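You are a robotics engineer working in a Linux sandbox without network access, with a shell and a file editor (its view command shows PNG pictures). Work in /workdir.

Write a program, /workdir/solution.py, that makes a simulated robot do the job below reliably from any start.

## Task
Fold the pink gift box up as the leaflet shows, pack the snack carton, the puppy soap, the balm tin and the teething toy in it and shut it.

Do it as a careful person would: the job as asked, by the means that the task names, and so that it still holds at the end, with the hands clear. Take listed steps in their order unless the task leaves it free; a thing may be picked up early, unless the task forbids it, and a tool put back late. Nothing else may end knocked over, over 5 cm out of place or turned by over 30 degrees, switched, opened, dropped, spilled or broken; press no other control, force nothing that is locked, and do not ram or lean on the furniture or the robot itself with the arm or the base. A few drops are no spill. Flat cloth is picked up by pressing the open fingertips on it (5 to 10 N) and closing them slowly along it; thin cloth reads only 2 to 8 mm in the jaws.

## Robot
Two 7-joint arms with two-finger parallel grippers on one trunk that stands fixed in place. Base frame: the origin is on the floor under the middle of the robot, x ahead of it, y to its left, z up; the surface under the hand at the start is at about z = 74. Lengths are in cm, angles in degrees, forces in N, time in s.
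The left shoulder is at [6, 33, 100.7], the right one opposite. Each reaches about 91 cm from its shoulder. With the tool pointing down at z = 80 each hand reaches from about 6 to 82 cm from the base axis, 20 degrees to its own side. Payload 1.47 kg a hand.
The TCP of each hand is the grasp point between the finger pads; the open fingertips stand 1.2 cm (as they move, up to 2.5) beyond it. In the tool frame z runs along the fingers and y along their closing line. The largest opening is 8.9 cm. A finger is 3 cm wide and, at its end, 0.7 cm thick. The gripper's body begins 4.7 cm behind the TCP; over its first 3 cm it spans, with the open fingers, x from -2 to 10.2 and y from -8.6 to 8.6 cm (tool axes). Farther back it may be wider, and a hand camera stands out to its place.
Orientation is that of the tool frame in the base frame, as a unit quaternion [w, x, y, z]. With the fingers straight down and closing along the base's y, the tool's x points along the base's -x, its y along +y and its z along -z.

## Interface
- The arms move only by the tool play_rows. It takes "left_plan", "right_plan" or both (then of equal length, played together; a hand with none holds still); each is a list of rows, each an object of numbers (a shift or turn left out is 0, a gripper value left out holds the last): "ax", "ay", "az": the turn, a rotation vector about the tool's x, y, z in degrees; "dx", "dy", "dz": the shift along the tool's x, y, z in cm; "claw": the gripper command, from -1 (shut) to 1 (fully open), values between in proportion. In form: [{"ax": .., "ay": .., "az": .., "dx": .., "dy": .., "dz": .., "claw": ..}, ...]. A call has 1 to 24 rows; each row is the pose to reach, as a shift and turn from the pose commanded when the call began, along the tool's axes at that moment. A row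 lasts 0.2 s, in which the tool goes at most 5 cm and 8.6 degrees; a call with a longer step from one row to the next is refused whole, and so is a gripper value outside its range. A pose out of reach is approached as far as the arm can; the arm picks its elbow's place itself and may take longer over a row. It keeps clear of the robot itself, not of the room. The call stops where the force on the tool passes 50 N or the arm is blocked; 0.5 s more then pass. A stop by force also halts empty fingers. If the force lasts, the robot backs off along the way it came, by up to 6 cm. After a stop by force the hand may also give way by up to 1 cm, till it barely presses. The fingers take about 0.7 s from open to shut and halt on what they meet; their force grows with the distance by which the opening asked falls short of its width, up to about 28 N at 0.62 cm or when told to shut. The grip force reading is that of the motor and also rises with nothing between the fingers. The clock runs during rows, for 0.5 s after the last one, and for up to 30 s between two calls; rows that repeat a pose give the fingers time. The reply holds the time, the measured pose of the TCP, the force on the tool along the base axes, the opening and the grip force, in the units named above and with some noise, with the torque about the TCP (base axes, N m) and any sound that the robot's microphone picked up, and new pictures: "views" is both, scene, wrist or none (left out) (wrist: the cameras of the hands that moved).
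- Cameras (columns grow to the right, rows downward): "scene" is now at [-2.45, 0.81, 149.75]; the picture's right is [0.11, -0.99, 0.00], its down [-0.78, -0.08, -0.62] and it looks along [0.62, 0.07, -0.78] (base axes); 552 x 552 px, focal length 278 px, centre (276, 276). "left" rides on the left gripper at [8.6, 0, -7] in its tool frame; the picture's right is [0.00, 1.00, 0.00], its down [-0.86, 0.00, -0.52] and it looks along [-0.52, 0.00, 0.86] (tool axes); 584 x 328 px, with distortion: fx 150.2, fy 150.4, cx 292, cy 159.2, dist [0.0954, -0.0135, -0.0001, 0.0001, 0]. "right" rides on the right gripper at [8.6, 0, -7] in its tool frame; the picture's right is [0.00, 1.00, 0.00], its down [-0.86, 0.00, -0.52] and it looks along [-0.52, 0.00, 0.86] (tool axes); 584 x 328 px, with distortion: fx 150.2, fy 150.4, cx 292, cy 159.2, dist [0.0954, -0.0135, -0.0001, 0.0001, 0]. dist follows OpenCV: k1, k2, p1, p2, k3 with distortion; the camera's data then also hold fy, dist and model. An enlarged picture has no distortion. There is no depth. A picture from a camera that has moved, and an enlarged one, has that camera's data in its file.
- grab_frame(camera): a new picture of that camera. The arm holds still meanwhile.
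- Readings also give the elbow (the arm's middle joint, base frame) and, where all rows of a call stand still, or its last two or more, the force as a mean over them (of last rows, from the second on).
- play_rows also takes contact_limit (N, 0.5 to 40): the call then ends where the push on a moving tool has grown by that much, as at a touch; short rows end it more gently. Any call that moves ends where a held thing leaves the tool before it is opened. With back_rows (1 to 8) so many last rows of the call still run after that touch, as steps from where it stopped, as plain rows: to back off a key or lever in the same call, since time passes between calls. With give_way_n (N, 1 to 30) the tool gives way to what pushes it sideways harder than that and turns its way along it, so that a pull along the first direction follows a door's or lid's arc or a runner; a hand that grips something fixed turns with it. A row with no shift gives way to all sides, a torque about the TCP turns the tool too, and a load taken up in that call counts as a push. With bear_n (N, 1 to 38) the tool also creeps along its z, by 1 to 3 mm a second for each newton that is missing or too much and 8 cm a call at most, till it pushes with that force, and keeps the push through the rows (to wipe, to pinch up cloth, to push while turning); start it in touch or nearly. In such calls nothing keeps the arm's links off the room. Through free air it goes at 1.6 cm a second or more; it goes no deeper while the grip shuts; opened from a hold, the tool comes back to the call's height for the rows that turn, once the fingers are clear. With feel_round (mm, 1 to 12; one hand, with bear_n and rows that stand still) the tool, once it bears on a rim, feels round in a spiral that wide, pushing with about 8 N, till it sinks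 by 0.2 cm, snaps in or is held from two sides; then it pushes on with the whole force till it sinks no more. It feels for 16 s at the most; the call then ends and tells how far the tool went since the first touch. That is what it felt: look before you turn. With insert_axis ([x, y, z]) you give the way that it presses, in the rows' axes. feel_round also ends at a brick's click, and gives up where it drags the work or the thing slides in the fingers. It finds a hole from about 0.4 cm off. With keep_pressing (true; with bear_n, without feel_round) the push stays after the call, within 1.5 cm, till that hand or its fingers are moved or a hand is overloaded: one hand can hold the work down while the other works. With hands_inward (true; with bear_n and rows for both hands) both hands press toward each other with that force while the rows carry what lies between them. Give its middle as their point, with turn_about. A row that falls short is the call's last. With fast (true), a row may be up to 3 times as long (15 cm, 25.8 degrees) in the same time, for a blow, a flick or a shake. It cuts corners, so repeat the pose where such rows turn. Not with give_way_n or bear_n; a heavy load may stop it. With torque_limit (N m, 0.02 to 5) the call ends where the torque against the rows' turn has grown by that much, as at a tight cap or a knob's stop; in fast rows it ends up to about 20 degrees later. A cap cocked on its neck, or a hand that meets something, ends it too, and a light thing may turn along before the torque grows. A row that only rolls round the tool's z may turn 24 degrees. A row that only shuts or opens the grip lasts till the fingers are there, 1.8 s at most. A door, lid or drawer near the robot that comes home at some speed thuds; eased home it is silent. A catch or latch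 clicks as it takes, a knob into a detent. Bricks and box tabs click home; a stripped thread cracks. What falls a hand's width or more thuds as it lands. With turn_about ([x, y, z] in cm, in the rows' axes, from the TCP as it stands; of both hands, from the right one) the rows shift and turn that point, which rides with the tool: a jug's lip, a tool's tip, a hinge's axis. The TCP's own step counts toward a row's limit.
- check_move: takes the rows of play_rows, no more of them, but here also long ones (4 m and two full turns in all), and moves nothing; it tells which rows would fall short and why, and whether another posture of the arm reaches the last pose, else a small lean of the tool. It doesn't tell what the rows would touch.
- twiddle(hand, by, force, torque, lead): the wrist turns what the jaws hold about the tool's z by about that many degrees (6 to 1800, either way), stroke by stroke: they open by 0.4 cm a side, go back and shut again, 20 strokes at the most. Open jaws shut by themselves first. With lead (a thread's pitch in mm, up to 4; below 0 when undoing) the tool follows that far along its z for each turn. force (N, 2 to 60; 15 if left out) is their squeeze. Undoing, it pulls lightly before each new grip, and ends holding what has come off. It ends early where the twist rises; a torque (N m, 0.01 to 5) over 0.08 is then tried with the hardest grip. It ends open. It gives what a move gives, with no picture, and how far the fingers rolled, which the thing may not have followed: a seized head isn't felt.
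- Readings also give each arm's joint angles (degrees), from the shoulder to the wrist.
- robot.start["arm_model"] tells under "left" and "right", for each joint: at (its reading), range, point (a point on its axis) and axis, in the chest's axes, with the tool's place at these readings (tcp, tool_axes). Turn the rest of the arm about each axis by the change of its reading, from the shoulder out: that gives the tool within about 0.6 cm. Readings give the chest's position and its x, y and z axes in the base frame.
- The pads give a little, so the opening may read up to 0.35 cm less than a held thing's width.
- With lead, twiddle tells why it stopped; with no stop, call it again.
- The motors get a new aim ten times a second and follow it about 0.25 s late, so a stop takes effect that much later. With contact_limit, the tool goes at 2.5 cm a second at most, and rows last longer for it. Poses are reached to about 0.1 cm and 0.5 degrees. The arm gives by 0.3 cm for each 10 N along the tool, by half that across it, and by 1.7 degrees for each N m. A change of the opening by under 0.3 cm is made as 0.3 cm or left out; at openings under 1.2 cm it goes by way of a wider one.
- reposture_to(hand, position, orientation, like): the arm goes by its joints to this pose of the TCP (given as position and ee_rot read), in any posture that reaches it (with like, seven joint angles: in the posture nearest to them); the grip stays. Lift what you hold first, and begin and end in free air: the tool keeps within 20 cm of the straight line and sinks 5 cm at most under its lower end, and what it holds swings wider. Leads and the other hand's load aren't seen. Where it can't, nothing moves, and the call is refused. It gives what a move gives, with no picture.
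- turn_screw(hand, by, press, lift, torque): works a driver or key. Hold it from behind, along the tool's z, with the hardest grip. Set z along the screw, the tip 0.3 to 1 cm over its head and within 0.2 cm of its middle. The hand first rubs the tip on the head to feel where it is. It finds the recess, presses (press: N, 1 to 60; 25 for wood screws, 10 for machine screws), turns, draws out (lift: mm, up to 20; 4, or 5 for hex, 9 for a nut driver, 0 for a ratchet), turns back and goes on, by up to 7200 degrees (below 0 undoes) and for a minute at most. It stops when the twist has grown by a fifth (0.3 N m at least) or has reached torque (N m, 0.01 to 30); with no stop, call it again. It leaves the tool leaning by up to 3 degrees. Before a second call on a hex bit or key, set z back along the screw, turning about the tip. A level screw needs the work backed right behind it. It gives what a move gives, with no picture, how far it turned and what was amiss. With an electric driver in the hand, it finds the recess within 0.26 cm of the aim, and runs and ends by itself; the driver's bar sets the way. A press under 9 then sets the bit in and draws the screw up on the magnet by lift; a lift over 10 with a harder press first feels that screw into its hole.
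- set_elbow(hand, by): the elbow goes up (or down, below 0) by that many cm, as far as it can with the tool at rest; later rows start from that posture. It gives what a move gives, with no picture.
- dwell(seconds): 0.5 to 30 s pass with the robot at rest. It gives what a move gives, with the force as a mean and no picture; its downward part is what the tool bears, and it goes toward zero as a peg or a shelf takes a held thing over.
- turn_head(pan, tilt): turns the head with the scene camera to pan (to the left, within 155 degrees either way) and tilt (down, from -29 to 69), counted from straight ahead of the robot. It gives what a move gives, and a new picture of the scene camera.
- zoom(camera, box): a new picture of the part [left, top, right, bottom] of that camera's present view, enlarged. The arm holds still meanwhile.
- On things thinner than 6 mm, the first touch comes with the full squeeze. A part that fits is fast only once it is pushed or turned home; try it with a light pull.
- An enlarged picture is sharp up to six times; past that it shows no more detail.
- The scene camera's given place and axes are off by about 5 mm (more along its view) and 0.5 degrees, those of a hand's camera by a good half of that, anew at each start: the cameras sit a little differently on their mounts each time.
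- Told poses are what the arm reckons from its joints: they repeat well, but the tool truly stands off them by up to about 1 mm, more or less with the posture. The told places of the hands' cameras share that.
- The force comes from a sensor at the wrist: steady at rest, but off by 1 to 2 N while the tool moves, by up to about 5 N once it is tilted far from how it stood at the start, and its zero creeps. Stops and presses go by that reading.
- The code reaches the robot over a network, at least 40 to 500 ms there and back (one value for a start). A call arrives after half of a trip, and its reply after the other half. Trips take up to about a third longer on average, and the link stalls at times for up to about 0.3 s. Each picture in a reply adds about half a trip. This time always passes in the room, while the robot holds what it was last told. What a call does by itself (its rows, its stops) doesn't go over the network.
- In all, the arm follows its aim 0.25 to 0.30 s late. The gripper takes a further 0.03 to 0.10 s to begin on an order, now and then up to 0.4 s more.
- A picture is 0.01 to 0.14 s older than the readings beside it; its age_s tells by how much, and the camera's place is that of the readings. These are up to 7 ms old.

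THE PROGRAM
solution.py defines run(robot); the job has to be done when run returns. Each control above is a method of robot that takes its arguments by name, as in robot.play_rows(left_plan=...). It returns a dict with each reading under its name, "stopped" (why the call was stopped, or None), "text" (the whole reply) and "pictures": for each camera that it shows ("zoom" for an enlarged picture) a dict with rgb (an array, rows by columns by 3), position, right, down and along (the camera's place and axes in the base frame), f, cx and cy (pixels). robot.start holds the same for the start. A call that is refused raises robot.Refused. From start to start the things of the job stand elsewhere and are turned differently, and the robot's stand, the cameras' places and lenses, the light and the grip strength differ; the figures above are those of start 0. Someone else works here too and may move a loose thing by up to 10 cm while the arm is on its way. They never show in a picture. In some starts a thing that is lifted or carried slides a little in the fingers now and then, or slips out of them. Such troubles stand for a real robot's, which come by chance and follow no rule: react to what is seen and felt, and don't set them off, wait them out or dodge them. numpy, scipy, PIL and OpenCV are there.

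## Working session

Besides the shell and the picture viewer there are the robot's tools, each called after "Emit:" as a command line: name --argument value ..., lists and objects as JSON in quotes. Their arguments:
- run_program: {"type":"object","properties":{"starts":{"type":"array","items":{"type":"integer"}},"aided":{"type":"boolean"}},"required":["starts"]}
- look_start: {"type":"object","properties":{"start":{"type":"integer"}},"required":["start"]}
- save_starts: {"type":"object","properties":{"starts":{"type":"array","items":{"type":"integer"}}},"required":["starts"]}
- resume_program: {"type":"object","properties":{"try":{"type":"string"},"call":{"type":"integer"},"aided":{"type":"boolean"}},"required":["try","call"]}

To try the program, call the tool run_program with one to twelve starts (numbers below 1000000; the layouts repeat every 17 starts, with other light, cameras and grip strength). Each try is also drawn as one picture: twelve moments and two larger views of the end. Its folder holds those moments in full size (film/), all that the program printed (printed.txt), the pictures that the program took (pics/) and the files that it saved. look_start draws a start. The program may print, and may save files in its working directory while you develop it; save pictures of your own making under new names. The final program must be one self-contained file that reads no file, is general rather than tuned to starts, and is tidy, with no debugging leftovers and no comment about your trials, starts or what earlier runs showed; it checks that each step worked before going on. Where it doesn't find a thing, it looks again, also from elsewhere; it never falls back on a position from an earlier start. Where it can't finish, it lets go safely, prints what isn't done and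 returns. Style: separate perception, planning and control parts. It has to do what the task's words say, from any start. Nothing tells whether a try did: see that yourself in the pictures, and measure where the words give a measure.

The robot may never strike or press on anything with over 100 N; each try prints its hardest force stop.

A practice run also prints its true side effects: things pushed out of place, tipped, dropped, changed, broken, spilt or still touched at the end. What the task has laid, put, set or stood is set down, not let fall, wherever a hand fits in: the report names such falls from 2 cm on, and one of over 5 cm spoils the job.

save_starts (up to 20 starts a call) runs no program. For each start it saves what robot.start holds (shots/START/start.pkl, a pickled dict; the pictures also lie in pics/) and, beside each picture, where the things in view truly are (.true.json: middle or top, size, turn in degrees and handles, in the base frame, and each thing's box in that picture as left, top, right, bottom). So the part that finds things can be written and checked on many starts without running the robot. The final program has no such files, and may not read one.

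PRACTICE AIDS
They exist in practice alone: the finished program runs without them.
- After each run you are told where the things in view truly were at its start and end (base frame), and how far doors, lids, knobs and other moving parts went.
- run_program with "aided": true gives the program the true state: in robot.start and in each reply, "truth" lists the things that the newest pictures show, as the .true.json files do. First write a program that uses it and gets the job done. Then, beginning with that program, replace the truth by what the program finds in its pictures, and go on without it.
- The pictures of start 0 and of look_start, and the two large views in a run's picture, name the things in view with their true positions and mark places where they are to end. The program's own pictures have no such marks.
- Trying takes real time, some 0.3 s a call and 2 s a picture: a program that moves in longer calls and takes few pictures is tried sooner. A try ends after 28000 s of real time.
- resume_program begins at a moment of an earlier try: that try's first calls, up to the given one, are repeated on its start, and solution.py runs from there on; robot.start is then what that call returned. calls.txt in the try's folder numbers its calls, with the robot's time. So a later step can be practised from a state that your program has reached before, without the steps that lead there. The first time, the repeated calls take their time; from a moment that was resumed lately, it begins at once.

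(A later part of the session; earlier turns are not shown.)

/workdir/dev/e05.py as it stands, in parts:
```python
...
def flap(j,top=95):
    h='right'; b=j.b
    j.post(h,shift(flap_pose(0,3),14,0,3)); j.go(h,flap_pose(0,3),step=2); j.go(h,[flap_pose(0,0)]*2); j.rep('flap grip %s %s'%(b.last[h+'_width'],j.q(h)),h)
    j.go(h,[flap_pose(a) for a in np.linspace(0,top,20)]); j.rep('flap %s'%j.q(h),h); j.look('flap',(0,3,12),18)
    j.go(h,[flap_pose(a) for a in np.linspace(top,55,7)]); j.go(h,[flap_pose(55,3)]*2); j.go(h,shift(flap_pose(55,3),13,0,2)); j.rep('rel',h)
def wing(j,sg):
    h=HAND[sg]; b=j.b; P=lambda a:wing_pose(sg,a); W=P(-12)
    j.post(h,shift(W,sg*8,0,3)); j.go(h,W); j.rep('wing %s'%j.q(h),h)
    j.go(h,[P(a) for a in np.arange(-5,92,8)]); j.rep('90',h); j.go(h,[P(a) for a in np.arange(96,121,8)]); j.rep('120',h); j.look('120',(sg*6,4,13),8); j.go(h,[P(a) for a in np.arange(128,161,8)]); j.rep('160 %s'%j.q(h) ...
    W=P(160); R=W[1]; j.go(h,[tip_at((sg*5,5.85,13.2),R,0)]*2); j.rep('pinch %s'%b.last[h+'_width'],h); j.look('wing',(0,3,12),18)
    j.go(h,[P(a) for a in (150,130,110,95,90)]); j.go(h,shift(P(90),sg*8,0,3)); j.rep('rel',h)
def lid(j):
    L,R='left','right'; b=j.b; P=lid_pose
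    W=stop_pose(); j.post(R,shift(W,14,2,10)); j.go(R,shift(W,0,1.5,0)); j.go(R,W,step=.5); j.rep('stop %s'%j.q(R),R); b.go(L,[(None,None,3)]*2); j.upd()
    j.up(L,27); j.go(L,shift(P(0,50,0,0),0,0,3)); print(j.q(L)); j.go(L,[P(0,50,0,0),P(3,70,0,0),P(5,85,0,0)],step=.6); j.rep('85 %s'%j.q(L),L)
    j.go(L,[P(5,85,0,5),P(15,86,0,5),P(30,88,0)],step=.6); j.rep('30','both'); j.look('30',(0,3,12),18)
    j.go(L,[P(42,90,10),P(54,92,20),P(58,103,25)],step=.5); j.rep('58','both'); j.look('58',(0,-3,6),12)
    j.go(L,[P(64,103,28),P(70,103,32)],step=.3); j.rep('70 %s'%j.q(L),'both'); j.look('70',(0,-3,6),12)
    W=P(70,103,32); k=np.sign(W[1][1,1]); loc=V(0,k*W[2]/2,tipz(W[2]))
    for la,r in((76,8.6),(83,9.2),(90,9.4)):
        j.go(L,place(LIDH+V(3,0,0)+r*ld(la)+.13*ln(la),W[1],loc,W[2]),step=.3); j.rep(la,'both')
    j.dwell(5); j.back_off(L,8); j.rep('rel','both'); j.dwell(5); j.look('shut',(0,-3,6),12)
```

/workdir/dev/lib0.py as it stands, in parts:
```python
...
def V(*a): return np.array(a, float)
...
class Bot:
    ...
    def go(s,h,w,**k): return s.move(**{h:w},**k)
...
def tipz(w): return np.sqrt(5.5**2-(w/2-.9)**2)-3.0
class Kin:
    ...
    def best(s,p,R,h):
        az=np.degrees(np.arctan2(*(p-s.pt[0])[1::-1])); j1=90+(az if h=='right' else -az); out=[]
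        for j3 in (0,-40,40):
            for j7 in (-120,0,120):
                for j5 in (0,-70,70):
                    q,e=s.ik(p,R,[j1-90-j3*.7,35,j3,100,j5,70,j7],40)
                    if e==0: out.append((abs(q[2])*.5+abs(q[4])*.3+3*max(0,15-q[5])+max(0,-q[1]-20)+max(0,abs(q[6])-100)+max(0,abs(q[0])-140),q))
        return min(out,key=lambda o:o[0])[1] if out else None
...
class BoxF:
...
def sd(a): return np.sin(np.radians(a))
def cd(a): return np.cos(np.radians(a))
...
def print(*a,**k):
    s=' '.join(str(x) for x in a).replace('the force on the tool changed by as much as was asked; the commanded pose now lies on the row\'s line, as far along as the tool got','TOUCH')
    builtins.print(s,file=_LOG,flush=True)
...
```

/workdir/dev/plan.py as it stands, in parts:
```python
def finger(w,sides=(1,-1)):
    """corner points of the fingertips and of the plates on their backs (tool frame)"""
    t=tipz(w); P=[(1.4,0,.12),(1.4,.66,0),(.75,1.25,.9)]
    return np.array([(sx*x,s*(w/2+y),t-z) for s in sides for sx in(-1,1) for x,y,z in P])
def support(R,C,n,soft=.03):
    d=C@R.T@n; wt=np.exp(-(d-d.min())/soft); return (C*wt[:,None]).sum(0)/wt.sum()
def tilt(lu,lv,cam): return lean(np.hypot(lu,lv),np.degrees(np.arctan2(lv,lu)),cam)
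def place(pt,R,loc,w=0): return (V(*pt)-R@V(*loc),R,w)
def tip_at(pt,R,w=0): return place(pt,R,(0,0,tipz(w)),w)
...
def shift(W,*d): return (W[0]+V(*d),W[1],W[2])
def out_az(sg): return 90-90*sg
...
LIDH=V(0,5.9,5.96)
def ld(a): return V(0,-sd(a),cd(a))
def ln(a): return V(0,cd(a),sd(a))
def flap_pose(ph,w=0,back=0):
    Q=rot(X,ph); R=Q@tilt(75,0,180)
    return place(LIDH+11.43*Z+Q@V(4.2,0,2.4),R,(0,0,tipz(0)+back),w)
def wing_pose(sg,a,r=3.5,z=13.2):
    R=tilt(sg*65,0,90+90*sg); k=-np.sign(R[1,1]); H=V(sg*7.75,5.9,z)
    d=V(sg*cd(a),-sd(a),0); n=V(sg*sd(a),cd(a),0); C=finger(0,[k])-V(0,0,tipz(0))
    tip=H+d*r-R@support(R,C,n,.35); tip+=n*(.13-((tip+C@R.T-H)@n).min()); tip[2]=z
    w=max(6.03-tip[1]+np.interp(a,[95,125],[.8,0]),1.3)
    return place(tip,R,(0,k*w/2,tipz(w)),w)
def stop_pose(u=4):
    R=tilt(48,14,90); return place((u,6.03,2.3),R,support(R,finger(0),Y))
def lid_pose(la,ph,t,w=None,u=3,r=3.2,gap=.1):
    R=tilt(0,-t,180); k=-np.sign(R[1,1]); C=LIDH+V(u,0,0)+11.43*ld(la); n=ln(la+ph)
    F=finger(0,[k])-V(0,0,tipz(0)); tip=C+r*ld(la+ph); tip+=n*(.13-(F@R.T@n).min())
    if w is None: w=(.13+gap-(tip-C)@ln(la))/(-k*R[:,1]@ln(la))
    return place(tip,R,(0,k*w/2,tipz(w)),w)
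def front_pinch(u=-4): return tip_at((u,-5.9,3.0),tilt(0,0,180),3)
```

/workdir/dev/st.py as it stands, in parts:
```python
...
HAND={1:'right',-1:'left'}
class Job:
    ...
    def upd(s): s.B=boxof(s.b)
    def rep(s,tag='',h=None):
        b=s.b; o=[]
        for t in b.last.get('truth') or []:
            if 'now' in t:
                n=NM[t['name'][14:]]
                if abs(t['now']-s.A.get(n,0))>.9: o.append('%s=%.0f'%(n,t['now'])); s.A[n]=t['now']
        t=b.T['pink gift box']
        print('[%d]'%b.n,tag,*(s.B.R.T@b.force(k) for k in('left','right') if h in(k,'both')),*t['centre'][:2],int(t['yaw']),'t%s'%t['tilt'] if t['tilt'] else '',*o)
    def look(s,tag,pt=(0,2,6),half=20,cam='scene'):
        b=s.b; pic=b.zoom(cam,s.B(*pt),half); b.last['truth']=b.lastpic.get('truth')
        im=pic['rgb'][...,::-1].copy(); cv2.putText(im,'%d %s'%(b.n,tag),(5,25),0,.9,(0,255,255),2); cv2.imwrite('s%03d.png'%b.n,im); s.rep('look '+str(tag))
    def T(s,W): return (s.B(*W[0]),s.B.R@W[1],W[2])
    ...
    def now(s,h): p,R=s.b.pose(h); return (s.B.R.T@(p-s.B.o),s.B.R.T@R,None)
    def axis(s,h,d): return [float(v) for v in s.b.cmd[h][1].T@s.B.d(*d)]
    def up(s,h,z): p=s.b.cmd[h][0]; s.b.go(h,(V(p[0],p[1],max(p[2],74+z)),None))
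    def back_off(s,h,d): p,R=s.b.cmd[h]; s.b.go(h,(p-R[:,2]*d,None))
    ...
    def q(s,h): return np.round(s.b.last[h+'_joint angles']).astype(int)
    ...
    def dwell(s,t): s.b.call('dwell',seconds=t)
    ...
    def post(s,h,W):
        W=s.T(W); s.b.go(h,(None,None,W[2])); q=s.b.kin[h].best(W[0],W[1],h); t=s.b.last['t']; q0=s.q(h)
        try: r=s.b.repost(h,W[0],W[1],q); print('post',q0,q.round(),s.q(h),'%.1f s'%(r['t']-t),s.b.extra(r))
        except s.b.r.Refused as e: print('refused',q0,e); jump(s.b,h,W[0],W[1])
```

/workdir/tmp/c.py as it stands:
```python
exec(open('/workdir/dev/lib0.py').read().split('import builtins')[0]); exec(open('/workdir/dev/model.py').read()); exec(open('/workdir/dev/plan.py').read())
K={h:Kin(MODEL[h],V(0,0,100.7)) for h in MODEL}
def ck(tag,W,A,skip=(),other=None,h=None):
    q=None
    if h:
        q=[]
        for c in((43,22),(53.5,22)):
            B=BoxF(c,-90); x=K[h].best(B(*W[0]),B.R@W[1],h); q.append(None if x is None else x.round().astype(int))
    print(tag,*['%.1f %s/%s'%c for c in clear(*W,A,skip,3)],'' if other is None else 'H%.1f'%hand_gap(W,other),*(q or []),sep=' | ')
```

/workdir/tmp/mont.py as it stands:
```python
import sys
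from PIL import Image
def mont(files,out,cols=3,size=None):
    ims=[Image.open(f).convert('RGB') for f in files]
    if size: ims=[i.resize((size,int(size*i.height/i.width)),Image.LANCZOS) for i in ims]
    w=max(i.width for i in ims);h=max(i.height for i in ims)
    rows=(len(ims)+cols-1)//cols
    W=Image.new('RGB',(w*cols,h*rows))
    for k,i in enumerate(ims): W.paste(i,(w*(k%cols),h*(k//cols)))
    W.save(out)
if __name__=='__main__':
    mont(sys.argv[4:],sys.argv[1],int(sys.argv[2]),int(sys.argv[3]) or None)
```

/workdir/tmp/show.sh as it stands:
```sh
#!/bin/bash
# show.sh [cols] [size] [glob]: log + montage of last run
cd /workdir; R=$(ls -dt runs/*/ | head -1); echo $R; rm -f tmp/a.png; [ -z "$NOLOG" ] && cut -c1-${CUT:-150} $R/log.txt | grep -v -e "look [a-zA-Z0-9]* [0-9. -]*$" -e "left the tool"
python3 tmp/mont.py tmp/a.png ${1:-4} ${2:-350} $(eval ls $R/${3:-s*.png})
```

View /workdir/tmp/a.png

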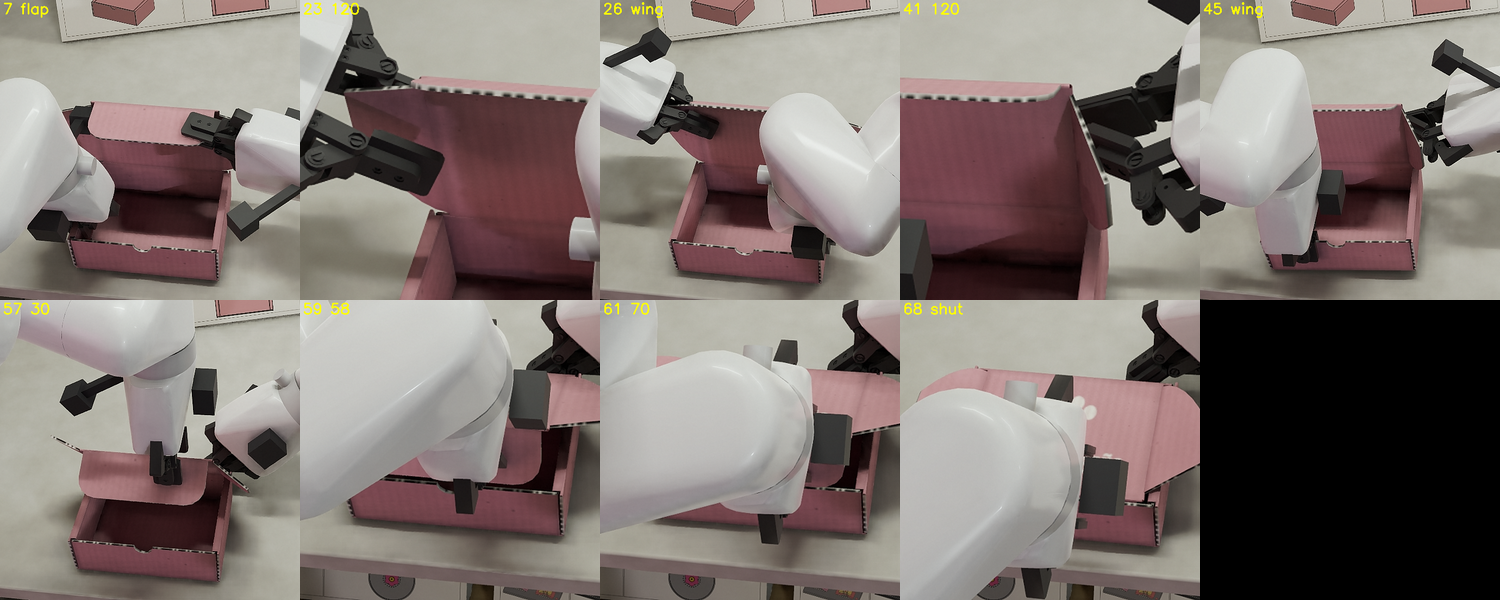

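```bash
cd /workdir
python3 - <<'EOF'
s=open('/workdir/dev/plan.py').read()
s=s.replace("R=Q@tilt(75,0,180)","R=Q@tilt(70,0,0)")
a=s.index("def wing_pose"); b=s.index("def stop_pose")
s=s[:a]+'''def wing_pose(sg,a,z=12.5):
    R=tilt(sg*45,0,out_az(sg)); k=-np.sign(R[1,1]); H=V(sg*7.75,5.9-np.interp(a,[0,25,60,100],[0,1.2,.8,0]),z); r=np.interp(a,[100,150],[3.8,3.3])
    d=V(sg*cd(a),-sd(a),0); n=V(sg*sd(a),cd(a),0); C=finger(0,[k])-V(0,0,tipz(0))
    tip=H+d*r-R@support(R,C,n,.35); tip+=n*(.13-((tip+C@R.T-H)@n).min()); tip[2]=z
    w=max(6.03-tip[1]+np.interp(a,[100,130],[1.5,0]),1.3)
    return place(tip,R,(0,k*w/2,tipz(w)),w)
'''+s[b:]
s=s.replace("def front_pinch(u=-4): return tip_at((u,-5.9,3.0),tilt(0,0,180),3)","def front_pinch(sg): return tip_at((sg*3.2,-5.9,2.6),tilt(sg*8,0,out_az(sg)),2.4)")
s=s.replace("R=tilt(0,-t,180); k","R=tilt(-5,-t,180); k")
open('/workdir/dev/plan.py','w').write(s)
s=open('/workdir/dev/e05.py').read()
a=s.index("def wing(")
s=s[:a]+'''def wing(j,sg):
    h=HAND[sg]; b=j.b; P=lambda a:wing_pose(sg,a); W=shift(P(0),0,2,0)
    j.post(h,shift(W,sg*5,0,7)); j.go(h,W); j.rep('wing %s'%j.q(h),h)
    for r in(np.arange(0,61,6),np.arange(66,91,8),np.arange(98,123,8),np.arange(130,155,8)): j.go(h,[P(a) for a in r]); j.rep(r[-1],h)
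    j.go(h,[tip_at((sg*5.3,5.8,12.5),W[1],0)]*2); j.rep('pinch %s'%b.last[h+'_width'],h); j.look('wing',(0,3,12),18); j.dwell(6)
    j.go(h,[P(a) for a in (150,130,110,95,85)]); j.go(h,shift(P(85),sg*8,0,5)); j.rep('rel %s'%j.q(h),h)
def fpinch(j,sg):
    h=HAND[sg]; W=front_pinch(sg); j.post(h,shift(W,sg*10,-1,9)); j.go(h,[shift(W,0,0,5),W]); j.b.go(h,[(None,None,0)]*2)
    j.b.go(h,[(None,None)]*4,bear_n=15,insert_axis=j.axis(h,(0,0,-1)),keep_pressing=True,give_way_n=1); j.rep('fp %s'%j.q(h),h); j.upd()
def letgo(j,sg):
    h=HAND[sg]; j.b.go(h,[(None,None,2.4)]*2); j.back_off(h,6); j.go(h,shift(j.now(h),sg*12,0,2)); j.rep('letgo'); j.upd()
def lid(j):
    L,R='left','right'; b=j.b; P=lid_pose
    W=stop_pose(); j.post(R,shift(W,14,2,10)); j.go(R,shift(W,0,1.5,0)); j.go(R,W,step=.5); j.rep('stop %s'%j.q(R),R); b.go(L,[(None,None,2.4)]*2); j.upd()
    j.up(L,27); j.go(L,shift(P(0,50,0,0),0,0,3)); j.go(L,[P(0,50,0,0),P(3,70,0,0),P(5,85,0,0)],step=.6); j.rep('85 %s'%j.q(L),L)
    j.go(L,[P(5,85,0,5),P(15,86,0,5),P(30,88,0)],step=.6); j.rep('30','both'); j.look('30',(0,3,12),18)
    j.go(L,[P(42,90,8),P(52,92,14),P(56,110,17)],step=.5); j.rep('58','both')
    j.go(L,[P(63,110,18),P(70,110,18)],step=.3,contact_limit=6); j.rep('70 %s'%j.q(L),'both')
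    W=P(70,110,18); k=np.sign(W[1][1,1]); loc=V(0,k*W[2]/2,tipz(W[2]))
    for la,r in((76,9.2),(83,9.8),(90,10)):
        j.go(L,place(LIDH+V(3,0,0)+r*ld(la)+.13*ln(la),W[1],loc,W[2]),step=.3,contact_limit=12); j.rep(la,'both')
    j.dwell(5); j.back_off(L,8); j.rep('rel','both'); j.go(L,shift(j.now(L),-20,0,0)); j.go(R,shift(j.now(R),10,2,5)); j.dwell(20); j.look('shut',(0,0,4),12)
'''
open('/workdir/dev/e05.py','w').write(s)
s=open('/workdir/dev/lib0.py').read()
s=s.replace("abs(q[2])*.5+abs(q[4])*.3+3*max(0,15-q[5])","abs(q[2]+20)*.5+abs(q[4])*.1+3*max(0,15-q[5])")
open('/workdir/dev/lib0.py','w').write(s)
EOF
cat > dev/e12.py <<'EOF'
def run(robot):
    j=Job(robot); j.rep(); b=j.b
    letgo(j,-1); fpinch(j,1); wing(j,-1); letgo(j,1); fpinch(j,-1); flap(j); wing(j,1); lid(j)
EOF
./m e12
```

```text
(no output)
```

Emit:
resume_program --try "032_start5" --call 207 --aided true

```text
start 5: the program ran to its end; ended at 591 s after 72 calls; force stops 0; side effects: none; picture: runs/035_start5/film.png
truly, at the start (base frame, cm): pink gift box middle [55.5, 22.3, 74.1], turned -88.0 degrees; snack carton middle [59.9, -24.0, 75.8], turned -159.0 degrees; pink gift box inside top [55.9, 22.3, 74.3], turned -88.0 degrees; puppy soap middle [65.9, -29.1, 75.7], turned -152.0 degrees; balm tin middle [60.9, -16.2, 75.7], turned -156.0 degrees; teething toy middle [54.9, -11.8, 75.7], turned -151.0 degrees; pink gift box right front ear middle [47.3, 10.8, 74.1], turned to -0.0 degrees (shut 90.0, open 0.0); pink gift box front wall middle [46.7, 21.9, 74.1], turned to 0.0 degrees (shut 90.0, open 0.0); pink gift box right outer wall middle [56.0, 10.6, 74.1], turned to -0.0 degrees (shut 90.0, open 0.0); pink gift box right wall top middle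 [56.1, 7.3, 74.1], turned to 0.0 degrees (shut 90.0, open 0.0); pink gift box right inner wall middle [56.3, 4.2, 74.1], turned to 0.0 degrees (shut 90.0, open 0.0); gift goods board middle [60.1, -20.7, 74.6], turned -156.0 degrees; pink gift box left front ear middle [46.4, 33.0, 74.1], turned to -0.0 degrees (shut 90.0, open 0.0); pink gift box right back ear middle [64.6, 11.6, 74.1], turned to 0.0 degrees (shut 90.0, open 0.0); pink gift box back wall middle [64.3, 22.7, 74.1], turned to -0.0 degrees (shut 90.0, open 0.0); pink gift box left outer wall middle [55.0, 34.0, 74.1], turned to -0.0 degrees (shut 90.0, open 0.0)
truly, at the end (base frame, cm): pink gift box middle [46.3, 18.5, 74.2], turned -93.0 degrees; snack carton middle [59.9, -24.0, 75.8], turned -159.0 degrees; pink gift box inside top [46.7, 18.4, 74.3], turned -93.0 degrees; puppy soap middle [65.9, -29.1, 75.7], turned -152.0 degrees; balm tin middle [60.9, -16.2, 75.7], turned -156.0 degrees; teething toy middle [54.9, -11.8, 75.7], turned -151.0 degrees; pink gift box right back ear middle [49.1, 9.8, 76.9], turned to 89.5 degrees (shut 90.0, open 0.0); pink gift box left wall top middle [46.8, 27.0, 80.0], turned to 82.5 degrees (shut 90.0, open 0.0); pink gift box right lid wing middle [45.7, 8.9, 81.0], turned to -24.7 degrees (shut 90.0, open 0.0); pink gift box right wall top middle [45.8, 10.0, 79.9], turned to 95.1 degrees (shut 90.0, open 0.0); pink gift box left front ear middle [43.5, 27.2, 77.0], turned to 89.5 degrees (shut 90.0, open 0.0); pink gift box right outer wall middle [45.8, 9.6, 77.1], turned to 89.5 degrees (shut 90.0, open 0.0); pink gift box right inner wall middle [45.9, 10.3, 77.0], turned to 85.2 degrees (shut 90.0, open 0.0); pink gift box left outer wall middle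 [46.8, 27.3, 77.1], turned to 89.6 degrees (shut 90.0, open 0.0); pink gift box left lid wing middle [46.6, 25.7, 78.1], turned to 102.0 degrees (shut 90.0, open 0.0); pink gift box left inner wall middle [46.8, 26.6, 77.2], turned to 96.8 degrees (shut 90.0, open 0.0)
truly, parts that move: pink gift box right front ear turns from 90 (shut) to 0 (open) degrees: -0 at the start, -0 to 89.5 on the way, 89.5 at the end; pink gift box front wall turns from 90 (shut) to 0 (open) degrees: 0 at the start, 0 to 91.3 on the way, 89.3 at the end; pink gift box right outer wall turns from 90 (shut) to 0 (open) degrees: -0 at the start, -0 to 89.6 on the way, 89.5 at the end; pink gift box right wall top turns from 90 (shut) to 0 (open) degrees: 0 at the start, 0 to 95.2 on the way, 95.1 at the end; pink gift box right inner wall turns from 90 (shut) to 0 (open) degrees: 0 at the start, 0 to 86.4 on the way, 85.2 at the end; pink gift box left front ear turns from 90 (shut) to 0 (open) degrees: -0 at the start, -0 to 89.5 on the way, 89.5 at the end; pink gift box right back ear turns from 90 (shut) to 0 (open) degrees: 0 at the start, 0 to 89.5 on the way, 89.5 at the end; pink gift box back wall turns from 90 (shut) to 0 (open) degrees: -0 at the start, -0 to 91.3 on the way, 91.2 at the end
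```

```bash
cd /workdir && tmp/show.sh 5 300
```

```text
runs/035_start5/
[0]  49.2 18.3 -90  topL=82 fearL=90 innerL=98 outerL=90 bearL=90 front=89 back=90 innerR=86 topR=94 fearR=90 outerR=90 bearR=90
[3] letgo 49.2 18.3 -90  innerL=97 wingR=-1 flap=1
post [ 96 -18 -60 142  -6  38 100] [ 64.  13. -21. 118.  15.  45. 124.] [ 64  13 -20 118  14  45 124] 2.4 s 
[8] fp [ 63  36 -14 100  21  40 127] [ 0.6 -0.8 14.3] 49.3 18.4 -90 
post [ -1 -15  -8 155   0  25 -10] [ -3.  25. -22.  95.  49.  88.  52.] [ -3  25 -21  95  49  88  52] 2.1 s 
[11] wing [  1  27 -18 103  53  77  48] [-0.1 -0.1  0.9] 49.3 18.4 -90 
[12] 60 [-2.5  1.5 -0.1] 49.3 18.5 -90 t2 front=91 wingL=36 back=91 lid=10
[13] 90 [-4.3  0.5  0.3] 49.5 18.3 -91 t1 wingL=57 lid=6
[14] 122 [-4.8  0.1 -0.2] 49.5 18.3 -91 t1 wingL=112 lid=2
[16] 154 [-2.4  0.   0.3] 49.5 18.2 -91  wingL=152 front=90 lid=0
[17] pinch 0.71 [-4.7  1.   0.8] 49.4 18.3 -91  wingL=172 lid=-1
[22] rel [ -4  18 -22 107  46  84  47] [0.3 0.2 0.5] 49.4 18.3 -90  wingL=102
  [23] right short by 1.3
[25] letgo 49.4 18.3 -90 
post [ -4  18 -22 107  46  84  47] [ 28. -15. -30. 146.   1.  47.  88.] [ 27 -14 -29 146   2  47  88] 1.8 s 
[30] fp [ 35   5 -20 146  20  29  88] [-0.5  0.9  9.9] 49.5 18.3 -90 
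post [ 60  13 -19 122  16  42 120] [ 35.  18. -25. 114.  87.  75.  52.] [ 34  18 -24 114  87  74  52] 2.4 s 
[34] flap grip 0.27 [ 42  29 -17 104  98  62  53] [-0.8  1.3 -0.6] 49.5 18.3 -90  flap=0
[35] flap [ 50  30 -19 124 143  75 -70] [-0.7 -0.1  1.8] 49.5 18.3 -90  flap=94 lid=1 back=90
[39] rel [-0.4  1.5 -0.7] 49.5 18.3 -90 
post [ 39  11 -23 132 112  64 -20] [ 38.  24. -21.  99.  63.  59.  75.] [ 37  24 -20  99  63  59  74] 2.9 s 
[42] wing [ 38  33 -16  97  69  52  71] [-0.3  1.1 -0.8] 49.5 18.3 -90 
[43] 60 [ 1.8  3.2 -1.2] 49.5 18.3 -90 t2 front=91 wingR=35 back=91 lid=10
[44] 90 [ 4.3  2.5 -1.5] 49.6 18.4 -89 t2 wingR=46 lid=9
[45] 122 [ 7.3  2.3 -1.1] 49.7 18.6 -88 t2 wingR=56 lid=7 flap=49
[46] 154 [ 9.5  2.  -0.1] 49.9 18.9 -86 t1 wingR=68 lid=3
[47] pinch 2.52 [ 9.3  1.8 -0.8] 50.1 19.2 -85 t1 wingR=70 front=90
[48] look wing 50.1 19.2 -85 t1
[51] rel [ 37  16 -16 113  64  53  70] [-0.1  0.9 -0.6] 49.3 18.5 -90  wingR=39 lid=2
post [ 37  16 -16 113  64  53  70] [ 29.  38. -18.  89.  65.  74. -17.] [ 29  38 -19  89  65  75 -17] 2.7 s 
[55] stop [ 38  54 -12  79  73  61 -15] [ 0.3  2.2 -1.3] 49.4 18.5 -90 
[59] 85 [ 33   3 -14 118   6  58 106] [-0.5 -0.5  3.5] 49.3 18.5 -90  flap=77 lid=7
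[60] 30 [-0.2  0.1  3.9] [ 0.1  1.5 -0.8] 49.3 18.4 -90  flap=87 lid=29 innerR=85 topR=95 wingR=38
[62] 58 [ 0.3 -2.7  5.3] [ 0.   2.1 -0.8] 49.4 18.5 -89  flap=106 lid=52 wingR=3
[63] 70 [ 32  -2  -9 150 -12  14 124] [-0.1 -4.2  5.9] [ 0.6  4.1 -0.9] 49.5 18.5 -90  flap=107 lid=67 wingR=-10
[64] 76 [0.3 0.7 1.9] [ 0.   1.4 -0.9] 47.1 18.4 -92  flap=103 lid=68 wingR=-11
[65] 83 [0.  1.2 3.3] [ 0.   1.4 -0.9] 46.7 18.5 -93  flap=100 lid=77 wingR=-17
[66] 90 [0.1 0.5 4.3] [ 0.   1.4 -0.9] 46.4 18.4 -93  flap=93 lid=86 wingR=-24
[68] rel [-0.1 -0.4  0.1] [-0.1  1.1 -1. ] 46.3 18.5 -93 
```

View /workdir/tmp/a.png

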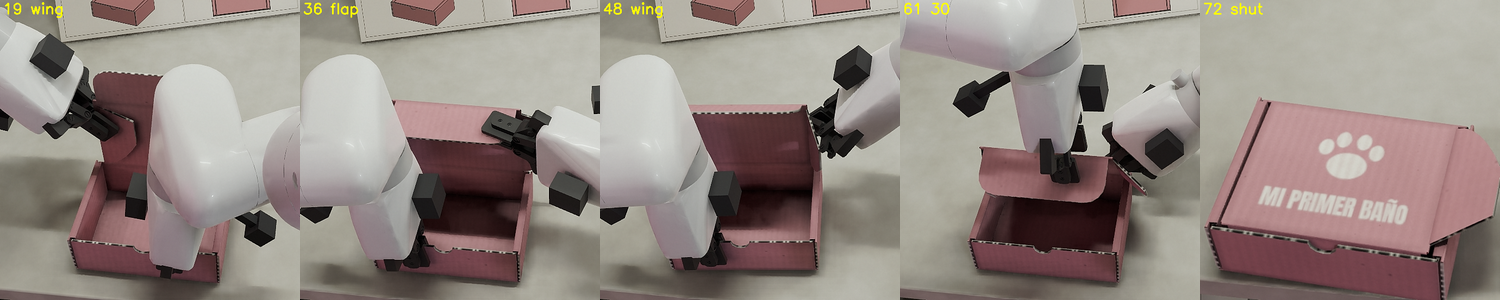

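```bash
cd /workdir && cat > tmp/t1.py <<'EOF'
exec(open('/workdir/tmp/c.py').read())
for a in(0,30,60,90,122,154):
    p,R,w=wing_pose(1,a); k=-np.sign(R[1,1]); print(a,'w%.1f'%w,(p+finger(w,[k])@R.T)[[0,2,3,5]].round(1).tolist())
EOF
python3 tmp/t1.py; python3 tmp/mont.py tmp/a.png 2 600 runs/035_start5/s048.png runs/034_start5/s041.png
```

```text
0 w1.3 [[10.1, 7.3, 13.6], [11.1, 6.0, 13.7], [12.1, 7.3, 11.6], [12.2, 6.0, 12.6]]
30 w3.6 [[10.6, 4.0, 13.6], [11.6, 2.7, 13.7], [12.6, 4.0, 11.6], [12.7, 2.7, 12.6]]
60 w5.0 [[9.8, 2.5, 13.6], [10.9, 1.3, 13.7], [11.8, 2.5, 11.6], [11.9, 1.3, 12.6]]
90 w5.2 [[8.0, 2.3, 13.6], [9.0, 1.0, 13.7], [9.9, 2.3, 11.6], [10.0, 1.0, 12.6]]
122 w3.5 [[6.1, 2.9, 13.6], [7.1, 1.7, 13.7], [8.0, 2.9, 11.6], [8.1, 1.7, 12.6]]
154 w1.7 [[4.8, 4.3, 13.6], [5.8, 3.1, 13.7], [6.7, 4.3, 11.6], [6.8, 3.1, 12.6]]
```

View /workdir/tmp/a.png

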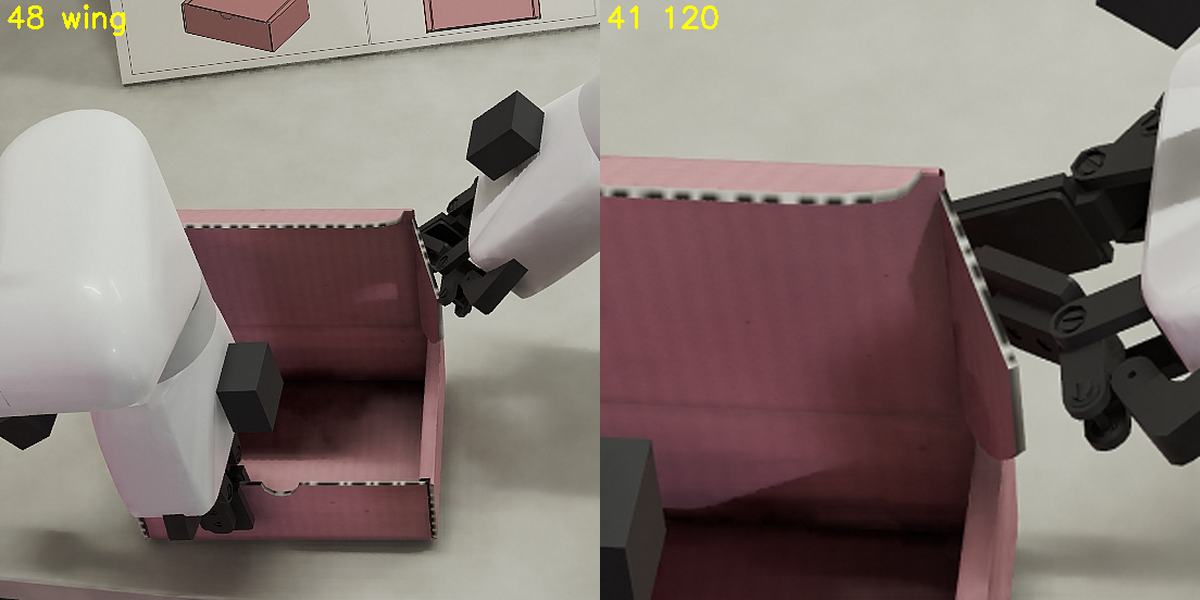

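```bash
cd /workdir && python3 - <<'EOF'
s=open('/workdir/dev/plan.py').read()
a=s.index("def wing_pose"); b=s.index("def stop_pose")
s=s[:a]+'''def wing_pose(sg,a,z=13.2):
    R=tilt(sg*45,0,out_az(sg)); k=-np.sign(R[1,1])
    Q=V(sg*7.75,5.9-np.interp(a,[0,30,70,110],[0,.6,.6,0]),z)+np.interp(a,[0,60,110,170],[3.6,4.1,4.1,3.2])*V(sg*cd(a),-sd(a),0)
    w=max(6.03-Q[1]+np.interp(a,[100,130],[1.2,0]),1.3) if a<170 else 0
    return place(Q,R,(-1.4,k*w/2,tipz(w)),w)
'''+s[b:]
open('/workdir/dev/plan.py','w').write(s)
s=open('/workdir/dev/e05.py').read()
s=s.replace("W=shift(P(0),0,2,0)\n    j.post(h,shift(W,sg*5,0,7))","W=shift(P(0),0,3.2,0)\n    j.post(h,shift(W,sg*5,0,7))")
s=s.replace("j.go(h,[tip_at((sg*5.3,5.8,12.5),W[1],0)]*2)","j.go(h,[P(178)]*2)").replace("j.go(h,[P(a) for a in r]); j.rep(r[-1],h)","j.go(h,[P(a) for a in r],step=.5); j.rep('%d w%s'%(r[-1],b.last[h+'_width']),h)")
s=s.replace("for a in (150,130,110,95,85)]); j.go(h,shift(P(85)","for a in (150,130,110,95,80)]); j.go(h,shift(P(80)")
s=s.replace("for la,r in((76,9.2),(83,9.8),(90,10)):","p=W[0]+W[1]@loc; r0=(p-LIDH)@ld(70); print(r0)\n    for la,r in((74,r0+.5),(83,r0+1),(90,r0+1)):")
s=s.replace("j.go(L,place(LIDH+V(3,0,0)+r*ld(la)+.13*ln(la),W[1],loc,W[2])","j.go(L,place(LIDH+V(3,0,0)+r*ld(la)+.13*ln(la),W[1],(0,k*3,tipz(6)),6)")
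s=s.replace("r0+.5),(83,r0+1),(90,r0+1)","r0),(83,r0),(90,r0)")
open('/workdir/dev/e05.py','w').write(s)
EOF
cat > dev/e12.py <<'EOF'
def run(robot):
    j=Job(robot); j.rep(); b=j.b
    wing(j,1); lid(j)
EOF
./m e12
```

```text
(no output)
```

Emit:
resume_program --try "035_start5" --call 246 --aided true

```text
start 5: the program ran to its end; ended at 593 s after 34 calls; force stops 0; side effects: none; picture: runs/036_start5/film.png
truly, at the start (base frame, cm): pink gift box middle [55.5, 22.3, 74.1], turned -88.0 degrees; snack carton middle [59.9, -24.0, 75.8], turned -159.0 degrees; pink gift box inside top [55.9, 22.3, 74.3], turned -88.0 degrees; puppy soap middle [65.9, -29.1, 75.7], turned -152.0 degrees; balm tin middle [60.9, -16.2, 75.7], turned -156.0 degrees; teething toy middle [54.9, -11.8, 75.7], turned -151.0 degrees; pink gift box right front ear middle [47.3, 10.8, 74.1], turned to -0.0 degrees (shut 90.0, open 0.0); pink gift box front wall middle [46.7, 21.9, 74.1], turned to 0.0 degrees (shut 90.0, open 0.0); pink gift box right outer wall middle [56.0, 10.6, 74.1], turned to -0.0 degrees (shut 90.0, open 0.0); pink gift box right wall top middle [56.1, 7.3, 74.1], turned to 0.0 degrees (shut 90.0, open 0.0); pink gift box right inner wall middle [56.3, 4.2, 74.1], turned to 0.0 degrees (shut 90.0, open 0.0); gift goods board middle [60.1, -20.7, 74.6], turned -156.0 degrees; pink gift box left front ear middle [46.4, 33.0, 74.1], turned to -0.0 degrees (shut 90.0, open 0.0); pink gift box right back ear middle [64.6, 11.6, 74.1], turned to 0.0 degrees (shut 90.0, open 0.0); pink gift box back wall middle [64.3, 22.7, 74.1], turned to -0.0 degrees (shut 90.0, open 0.0); pink gift box left outer wall middle [55.0, 34.0, 74.1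], turned to -0.0 degrees (shut 90.0, open 0.0)
truly, at the end (base frame, cm): pink gift box middle [49.5, 18.3, 74.1], turned -92.0 degrees; snack carton middle [59.9, -24.0, 75.8], turned -159.0 degrees; pink gift box inside top [49.9, 18.3, 74.3], turned -92.0 degrees; puppy soap middle [65.9, -29.1, 75.7], turned -152.0 degrees; balm tin middle [60.9, -16.2, 75.7], turned -156.0 degrees; teething toy middle [54.9, -11.8, 75.7], turned -151.0 degrees; pink gift box right back ear middle [52.4, 9.7, 76.9], turned to 89.5 degrees (shut 90.0, open 0.0); pink gift box right wall top middle [49.2, 9.8, 79.9], turned to 93.8 degrees (shut 90.0, open 0.0); pink gift box right lid wing middle [49.1, 11.0, 81.9], turned to 102.0 degrees (shut 90.0, open 0.0); pink gift box right outer wall middle [49.2, 9.4, 77.1], turned to 89.6 degrees (shut 90.0, open 0.0); pink gift box right inner wall middle [49.2, 10.1, 77.1], turned to 86.3 degrees (shut 90.0, open 0.0); pink gift box left lid wing middle [49.6, 25.5, 81.9], turned to 102.1 degrees (shut 90.0, open 0.0); pink gift box left wall top middle [49.8, 26.8, 80.0], turned to 82.5 degrees (shut 90.0, open 0.0); pink gift box right front ear middle [46.0, 9.9, 76.9], turned to 89.5 degrees (shut 90.0, open 0.0); pink gift box left outer wall middle [49.9, 27.1, 77.1], turned to 89.6 degrees (shut 90.0, open 0.0); pink gift box back wall middle [55.4, 18.1, 77.1], turned to 91.2 degrees (shut 90.0, open 0.0)
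truly, parts that move: pink gift box right front ear turns from 90 (shut) to 0 (open) degrees: -0 at the start, -0 to 89.5 on the way, 89.5 at the end; pink gift box front wall turns from 90 (shut) to 0 (open) degrees: 0 at the start, 0 to 91.3 on the way, 91 at the end; pink gift box right outer wall turns from 90 (shut) to 0 (open) degrees: -0 at the start, -0 to 89.6 on the way, 89.6 at the end; pink gift box right wall top turns from 90 (shut) to 0 (open) degrees: 0 at the start, 0 to 93.9 on the way, 93.8 at the end; pink gift box right inner wall turns from 90 (shut) to 0 (open) degrees: 0 at the start, 0 to 86.4 on the way, 86.3 at the end; pink gift box left front ear turns from 90 (shut) to 0 (open) degrees: -0 at the start, -0 to 89.5 on the way, 89.5 at the end; pink gift box right back ear turns from 90 (shut) to 0 (open) degrees: 0 at the start, 0 to 89.5 on the way, 89.5 at the end; pink gift box back wall turns from 90 (shut) to 0 (open) degrees: -0 at the start, -0 to 91.3 on the way, 91.2 at the end
```

```bash
cd /workdir && tmp/show.sh 3 300
```

```text
runs/036_start5/
[0]  49.5 18.3 -90  front=90 fearL=90 innerL=97 topL=82 outerL=90 bearL=90 wingL=102 back=90 fearR=90 innerR=86 topR=94 wingR=-1 outerR=90 lid=1
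post [ 39  11 -23 132 112  64 -20] [ 37.  23. -21. 101.  63.  60.  73.] [ 37  23 -21 100  62  60  74] 2.7 s 
[3] wing [ 38  32 -16  98  70  53  69] [-0.1  1.  -0.6] 49.5 18.3 -90  bearR=90
[4] 60 w5.47 [ 2.3  2.6 -1.5] 49.5 18.3 -90 t2 front=91 wingR=45 back=91
[5] 90 w5.8 [ 1.9  2.  -0.4] 49.5 18.3 -90 t1 wingR=90 lid=5 flap=49
[6] 122 w3.81 [ 1.3  1.1 -0.5] 49.5 18.4 -90  wingR=124 front=90 lid=1
[7] 154 w1.51 [ 2.5  0.9 -0.9] 49.6 18.4 -90  wingR=157 lid=0
[8] pinch 0.68 [3.1 0.7 0.3] 49.6 18.4 -89  wingR=172
[13] rel [ 37  15 -17 114  64  52  69] [-0.3  0.9 -0.7] 49.6 18.4 -90  back=90
post [ 37  15 -17 114  64  52  69] [ 29.  38. -18.  89.  65.  74. -17.] [ 30  38 -19  89  66  75 -17] 2.5 s 
[17] stop [ 38  54 -12  78  73  61 -15] [ 0.2  3.6 -0.8] 49.5 18.3 -90 
[21] 85 [ 33   3 -14 118   6  58 106] [-0.7  0.   2.8] 49.3 18.4 -90  flap=79 wingR=102 lid=8
[22] 30 [-0.6 -0.8  3.2] [ 0.2  1.3 -0.7] 49.4 18.3 -90  flap=82 back=91 lid=32
[24] 58 [-0.9 -4.   3. ] [ 1.3  4.2 -0.2] 49.7 18.2 -91  flap=97 lid=59
[25] 70 [ 32  -2  -8 150 -10  14 122] [-0.  -6.   4.1] [ 0.5  6.2 -0.5] 49.9 18.2 -92  flap=92 lid=72 front=91
6.245224200642641
[26] 74 [-0.4 -3.   1.3] [ 1.1  3.6 -0.6] 49.6 18.2 -91  flap=82 lid=76
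[27] 83 [-0.9 -3.2  4.9] [ 0.9  3.8 -0.3] 49.6 18.2 -91  flap=80 lid=80
  [28] stopped in row 3 (left hand): TOUCH
[28] 90 [-0.9 -2.8  1.8] [ 0.7  3.1 -0.8] 49.7 18.2 -92  flap=71 lid=84
[30] rel [ 0.1 -0.3  0.2] [ 0.2  1.4 -0.8] 49.5 18.3 -92  flap=53 lid=51
```

View /workdir/tmp/a.png

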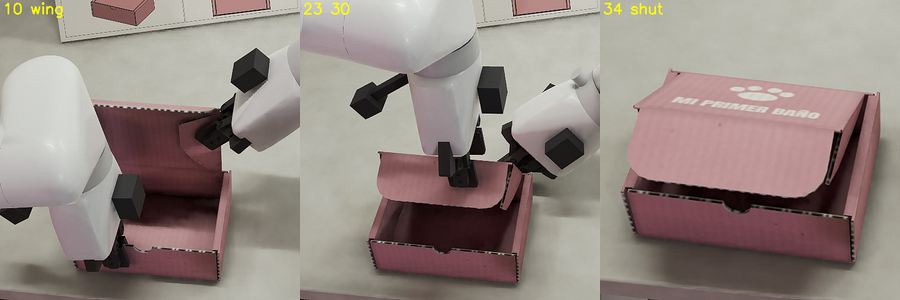

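```bash
cd /workdir && cat > dev/e12.py <<'EOF'
def run(robot):
    j=Job(robot); j.rep(); b=j.b; L,R='left','right'; P=lid_pose; j.B=BoxF((49.5,18.3),-90)
    j.go(L,[P(40,92,8),P(48,100,14)],step=.5)
    for ph in(110,118,126,132):
        W=P(50,ph,17,gap=.3); j.go(L,W,step=.3); j.rep('%d w%.2f/%s'%(ph,W[2],b.last['left_width']),'both')
    j.dwell(15)
    j.go(L,[P(la,128,18,gap=.3) for la in(56,62,69)],step=.3,contact_limit=8); j.rep('69','both')
    W=P(69,128,18); k=np.sign(W[1][1,1])
    for la,r in((73,7.5),(83,7.5),(91,7.5)):
        j.go(L,place(LIDH+V(3,0,0)+r*ld(la)+.13*ln(la),W[1],(0,k*3,tipz(6)),6),step=.3,contact_limit=12); j.rep(la,'both')
    j.dwell(2); j.back_off(L,8); j.rep('rel','both'); j.go(L,shift(j.now(L),-20,0,0)); j.go(R,shift(j.now(R),10,2,5)); j.dwell(20); j.look('shut',(0,0,4),12); print(b.T['lid']['now'])
EOF
./m e12
```

```text
(no output)
```

Emit:
resume_program --try "036_start5" --call 268 --aided true

```text
start 5: the program ran to its end; ended at 611 s after 17 calls; force stops 0; side effects: none; picture: runs/037_start5/film.png
truly, at the start (base frame, cm): pink gift box middle [55.5, 22.3, 74.1], turned -88.0 degrees; snack carton middle [59.9, -24.0, 75.8], turned -159.0 degrees; pink gift box inside top [55.9, 22.3, 74.3], turned -88.0 degrees; puppy soap middle [65.9, -29.1, 75.7], turned -152.0 degrees; balm tin middle [60.9, -16.2, 75.7], turned -156.0 degrees; teething toy middle [54.9, -11.8, 75.7], turned -151.0 degrees; pink gift box right front ear middle [47.3, 10.8, 74.1], turned to -0.0 degrees (shut 90.0, open 0.0); pink gift box front wall middle [46.7, 21.9, 74.1], turned to 0.0 degrees (shut 90.0, open 0.0); pink gift box right outer wall middle [56.0, 10.6, 74.1], turned to -0.0 degrees (shut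 90.0, open 0.0); pink gift box right wall top middle [56.1, 7.3, 74.1], turned to 0.0 degrees (shut 90.0, open 0.0); pink gift box right inner wall middle [56.3, 4.2, 74.1], turned to 0.0 degrees (shut 90.0, open 0.0); gift goods board middle [60.1, -20.7, 74.6], turned -156.0 degrees; pink gift box left front ear middle [46.4, 33.0, 74.1], turned to -0.0 degrees (shut 90.0, open 0.0); pink gift box right back ear middle [64.6, 11.6, 74.1], turned to 0.0 degrees (shut 90.0, open 0.0); pink gift box back wall middle [64.3, 22.7, 74.1], turned to -0.0 degrees (shut 90.0, open 0.0); pink gift box left outer wall middle [55.0, 34.0, 74.1], turned to -0.0 degrees (shut 90.0, open 0.0)
truly, at the end (base frame, cm): pink gift box middle [48.9, 18.0, 74.1], turned -91.0 degrees; snack carton middle [59.9, -24.0, 75.8], turned -159.0 degrees; pink gift box inside top [49.3, 18.0, 74.3], turned -91.0 degrees; puppy soap middle [65.9, -29.1, 75.7], turned -152.0 degrees; balm tin middle [60.9, -16.2, 75.7], turned -156.0 degrees; teething toy middle [54.9, -11.8, 75.7], turned -151.0 degrees; pink gift box right back ear middle [52.0, 9.4, 76.9], turned to 89.5 degrees (shut 90.0, open 0.0); pink gift box right wall top middle [48.8, 9.5, 79.9], turned to 93.8 degrees (shut 90.0, open 0.0); pink gift box right outer wall middle [48.7, 9.1, 77.1], turned to 89.6 degrees (shut 90.0, open 0.0); pink gift box right inner wall middle [48.8, 9.8, 77.1], turned to 86.3 degrees (shut 90.0, open 0.0); pink gift box right lid wing middle [48.8, 10.7, 77.6], turned to 102.0 degrees (shut 90.0, open 0.0); pink gift box left wall top middle [49.1, 26.5, 80.0], turned to 82.5 degrees (shut 90.0, open 0.0); pink gift box left front ear middle [45.8, 26.6, 76.9], turned to 89.5 degrees (shut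 90.0, open 0.0); pink gift box left outer wall middle [49.1, 26.8, 77.1], turned to 89.6 degrees (shut 90.0, open 0.0); pink gift box left inner wall middle [49.1, 26.1, 77.2], turned to 96.7 degrees (shut 90.0, open 0.0); pink gift box right front ear middle [45.5, 9.5, 76.9], turned to 89.5 degrees (shut 90.0, open 0.0)
truly, parts that move: pink gift box right front ear turns from 90 (shut) to 0 (open) degrees: -0 at the start, -0 to 89.5 on the way, 89.5 at the end; pink gift box front wall turns from 90 (shut) to 0 (open) degrees: 0 at the start, 0 to 91.3 on the way, 89.8 at the end; pink gift box right outer wall turns from 90 (shut) to 0 (open) degrees: -0 at the start, -0 to 89.6 on the way, 89.6 at the end; pink gift box right wall top turns from 90 (shut) to 0 (open) degrees: 0 at the start, 0 to 93.9 on the way, 93.8 at the end; pink gift box right inner wall turns from 90 (shut) to 0 (open) degrees: 0 at the start, 0 to 86.3 on the way, 86.3 at the end; pink gift box left front ear turns from 90 (shut) to 0 (open) degrees: -0 at the start, -0 to 89.5 on the way, 89.5 at the end; pink gift box right back ear turns from 90 (shut) to 0 (open) degrees: 0 at the start, 0 to 89.5 on the way, 89.5 at the end; pink gift box back wall turns from 90 (shut) to 0 (open) degrees: -0 at the start, -0 to 91.3 on the way, 90.7 at the end
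```

```bash
cd /workdir && tmp/show.sh 1 400
```

```text
runs/037_start5/
[0]  49.4 18.3 -90  flap=82 back=91 bearR=90 lid=32 innerR=86 wingR=102 outerR=90 topR=94 fearR=90 wingL=102 front=90 topL=82 innerL=97 outerL=90
[2] 110 w4.15/4.2 [-0.8 -3.7  3.2] [0.8 3.9 0.1] 49.5 18.0 -90  flap=109 lid=53 fearL=90
[3] 118 w3.95/4.0 [-0.7 -4.6  3.6] [0.8 4.6 0. ] 49.6 18.1 -91  flap=116
[4] 126 w3.68/3.81 [ 0.1 -5.2  3.5] [-0.1  6.4 -0.7] 49.6 18.1 -91 t4 lid=57
[5] 132 w3.44/3.49 [-0.3 -5.6  3.9] [ 0.   7.4 -0.5] 49.5 18.0 -92 t9 lid=61
[7] 69 [ 0.5 -4.7  2.1] [-0.2  6.1 -0.9] 49.5 18.1 -91 t5 lid=76 back=90
[8] 73 [-0.1  0.1  1.8] [-0.2  1.3 -0.6] 48.9 18.0 -91  flap=102 lid=72
[9] 83 [-0.1  0.   2.5] [ 0.   1.3 -0.5] 48.9 18.0 -91  flap=96 lid=83
[10] 91 [ 0.3 -0.6  2.5] [ 0.1  1.3 -0.6] 48.9 18.0 -91  flap=88 lid=92
[12] rel [-0.2 -0.3 -0.1] [ 0.2  1.3 -0.7] 48.9 18.0 -91 
91.5
```

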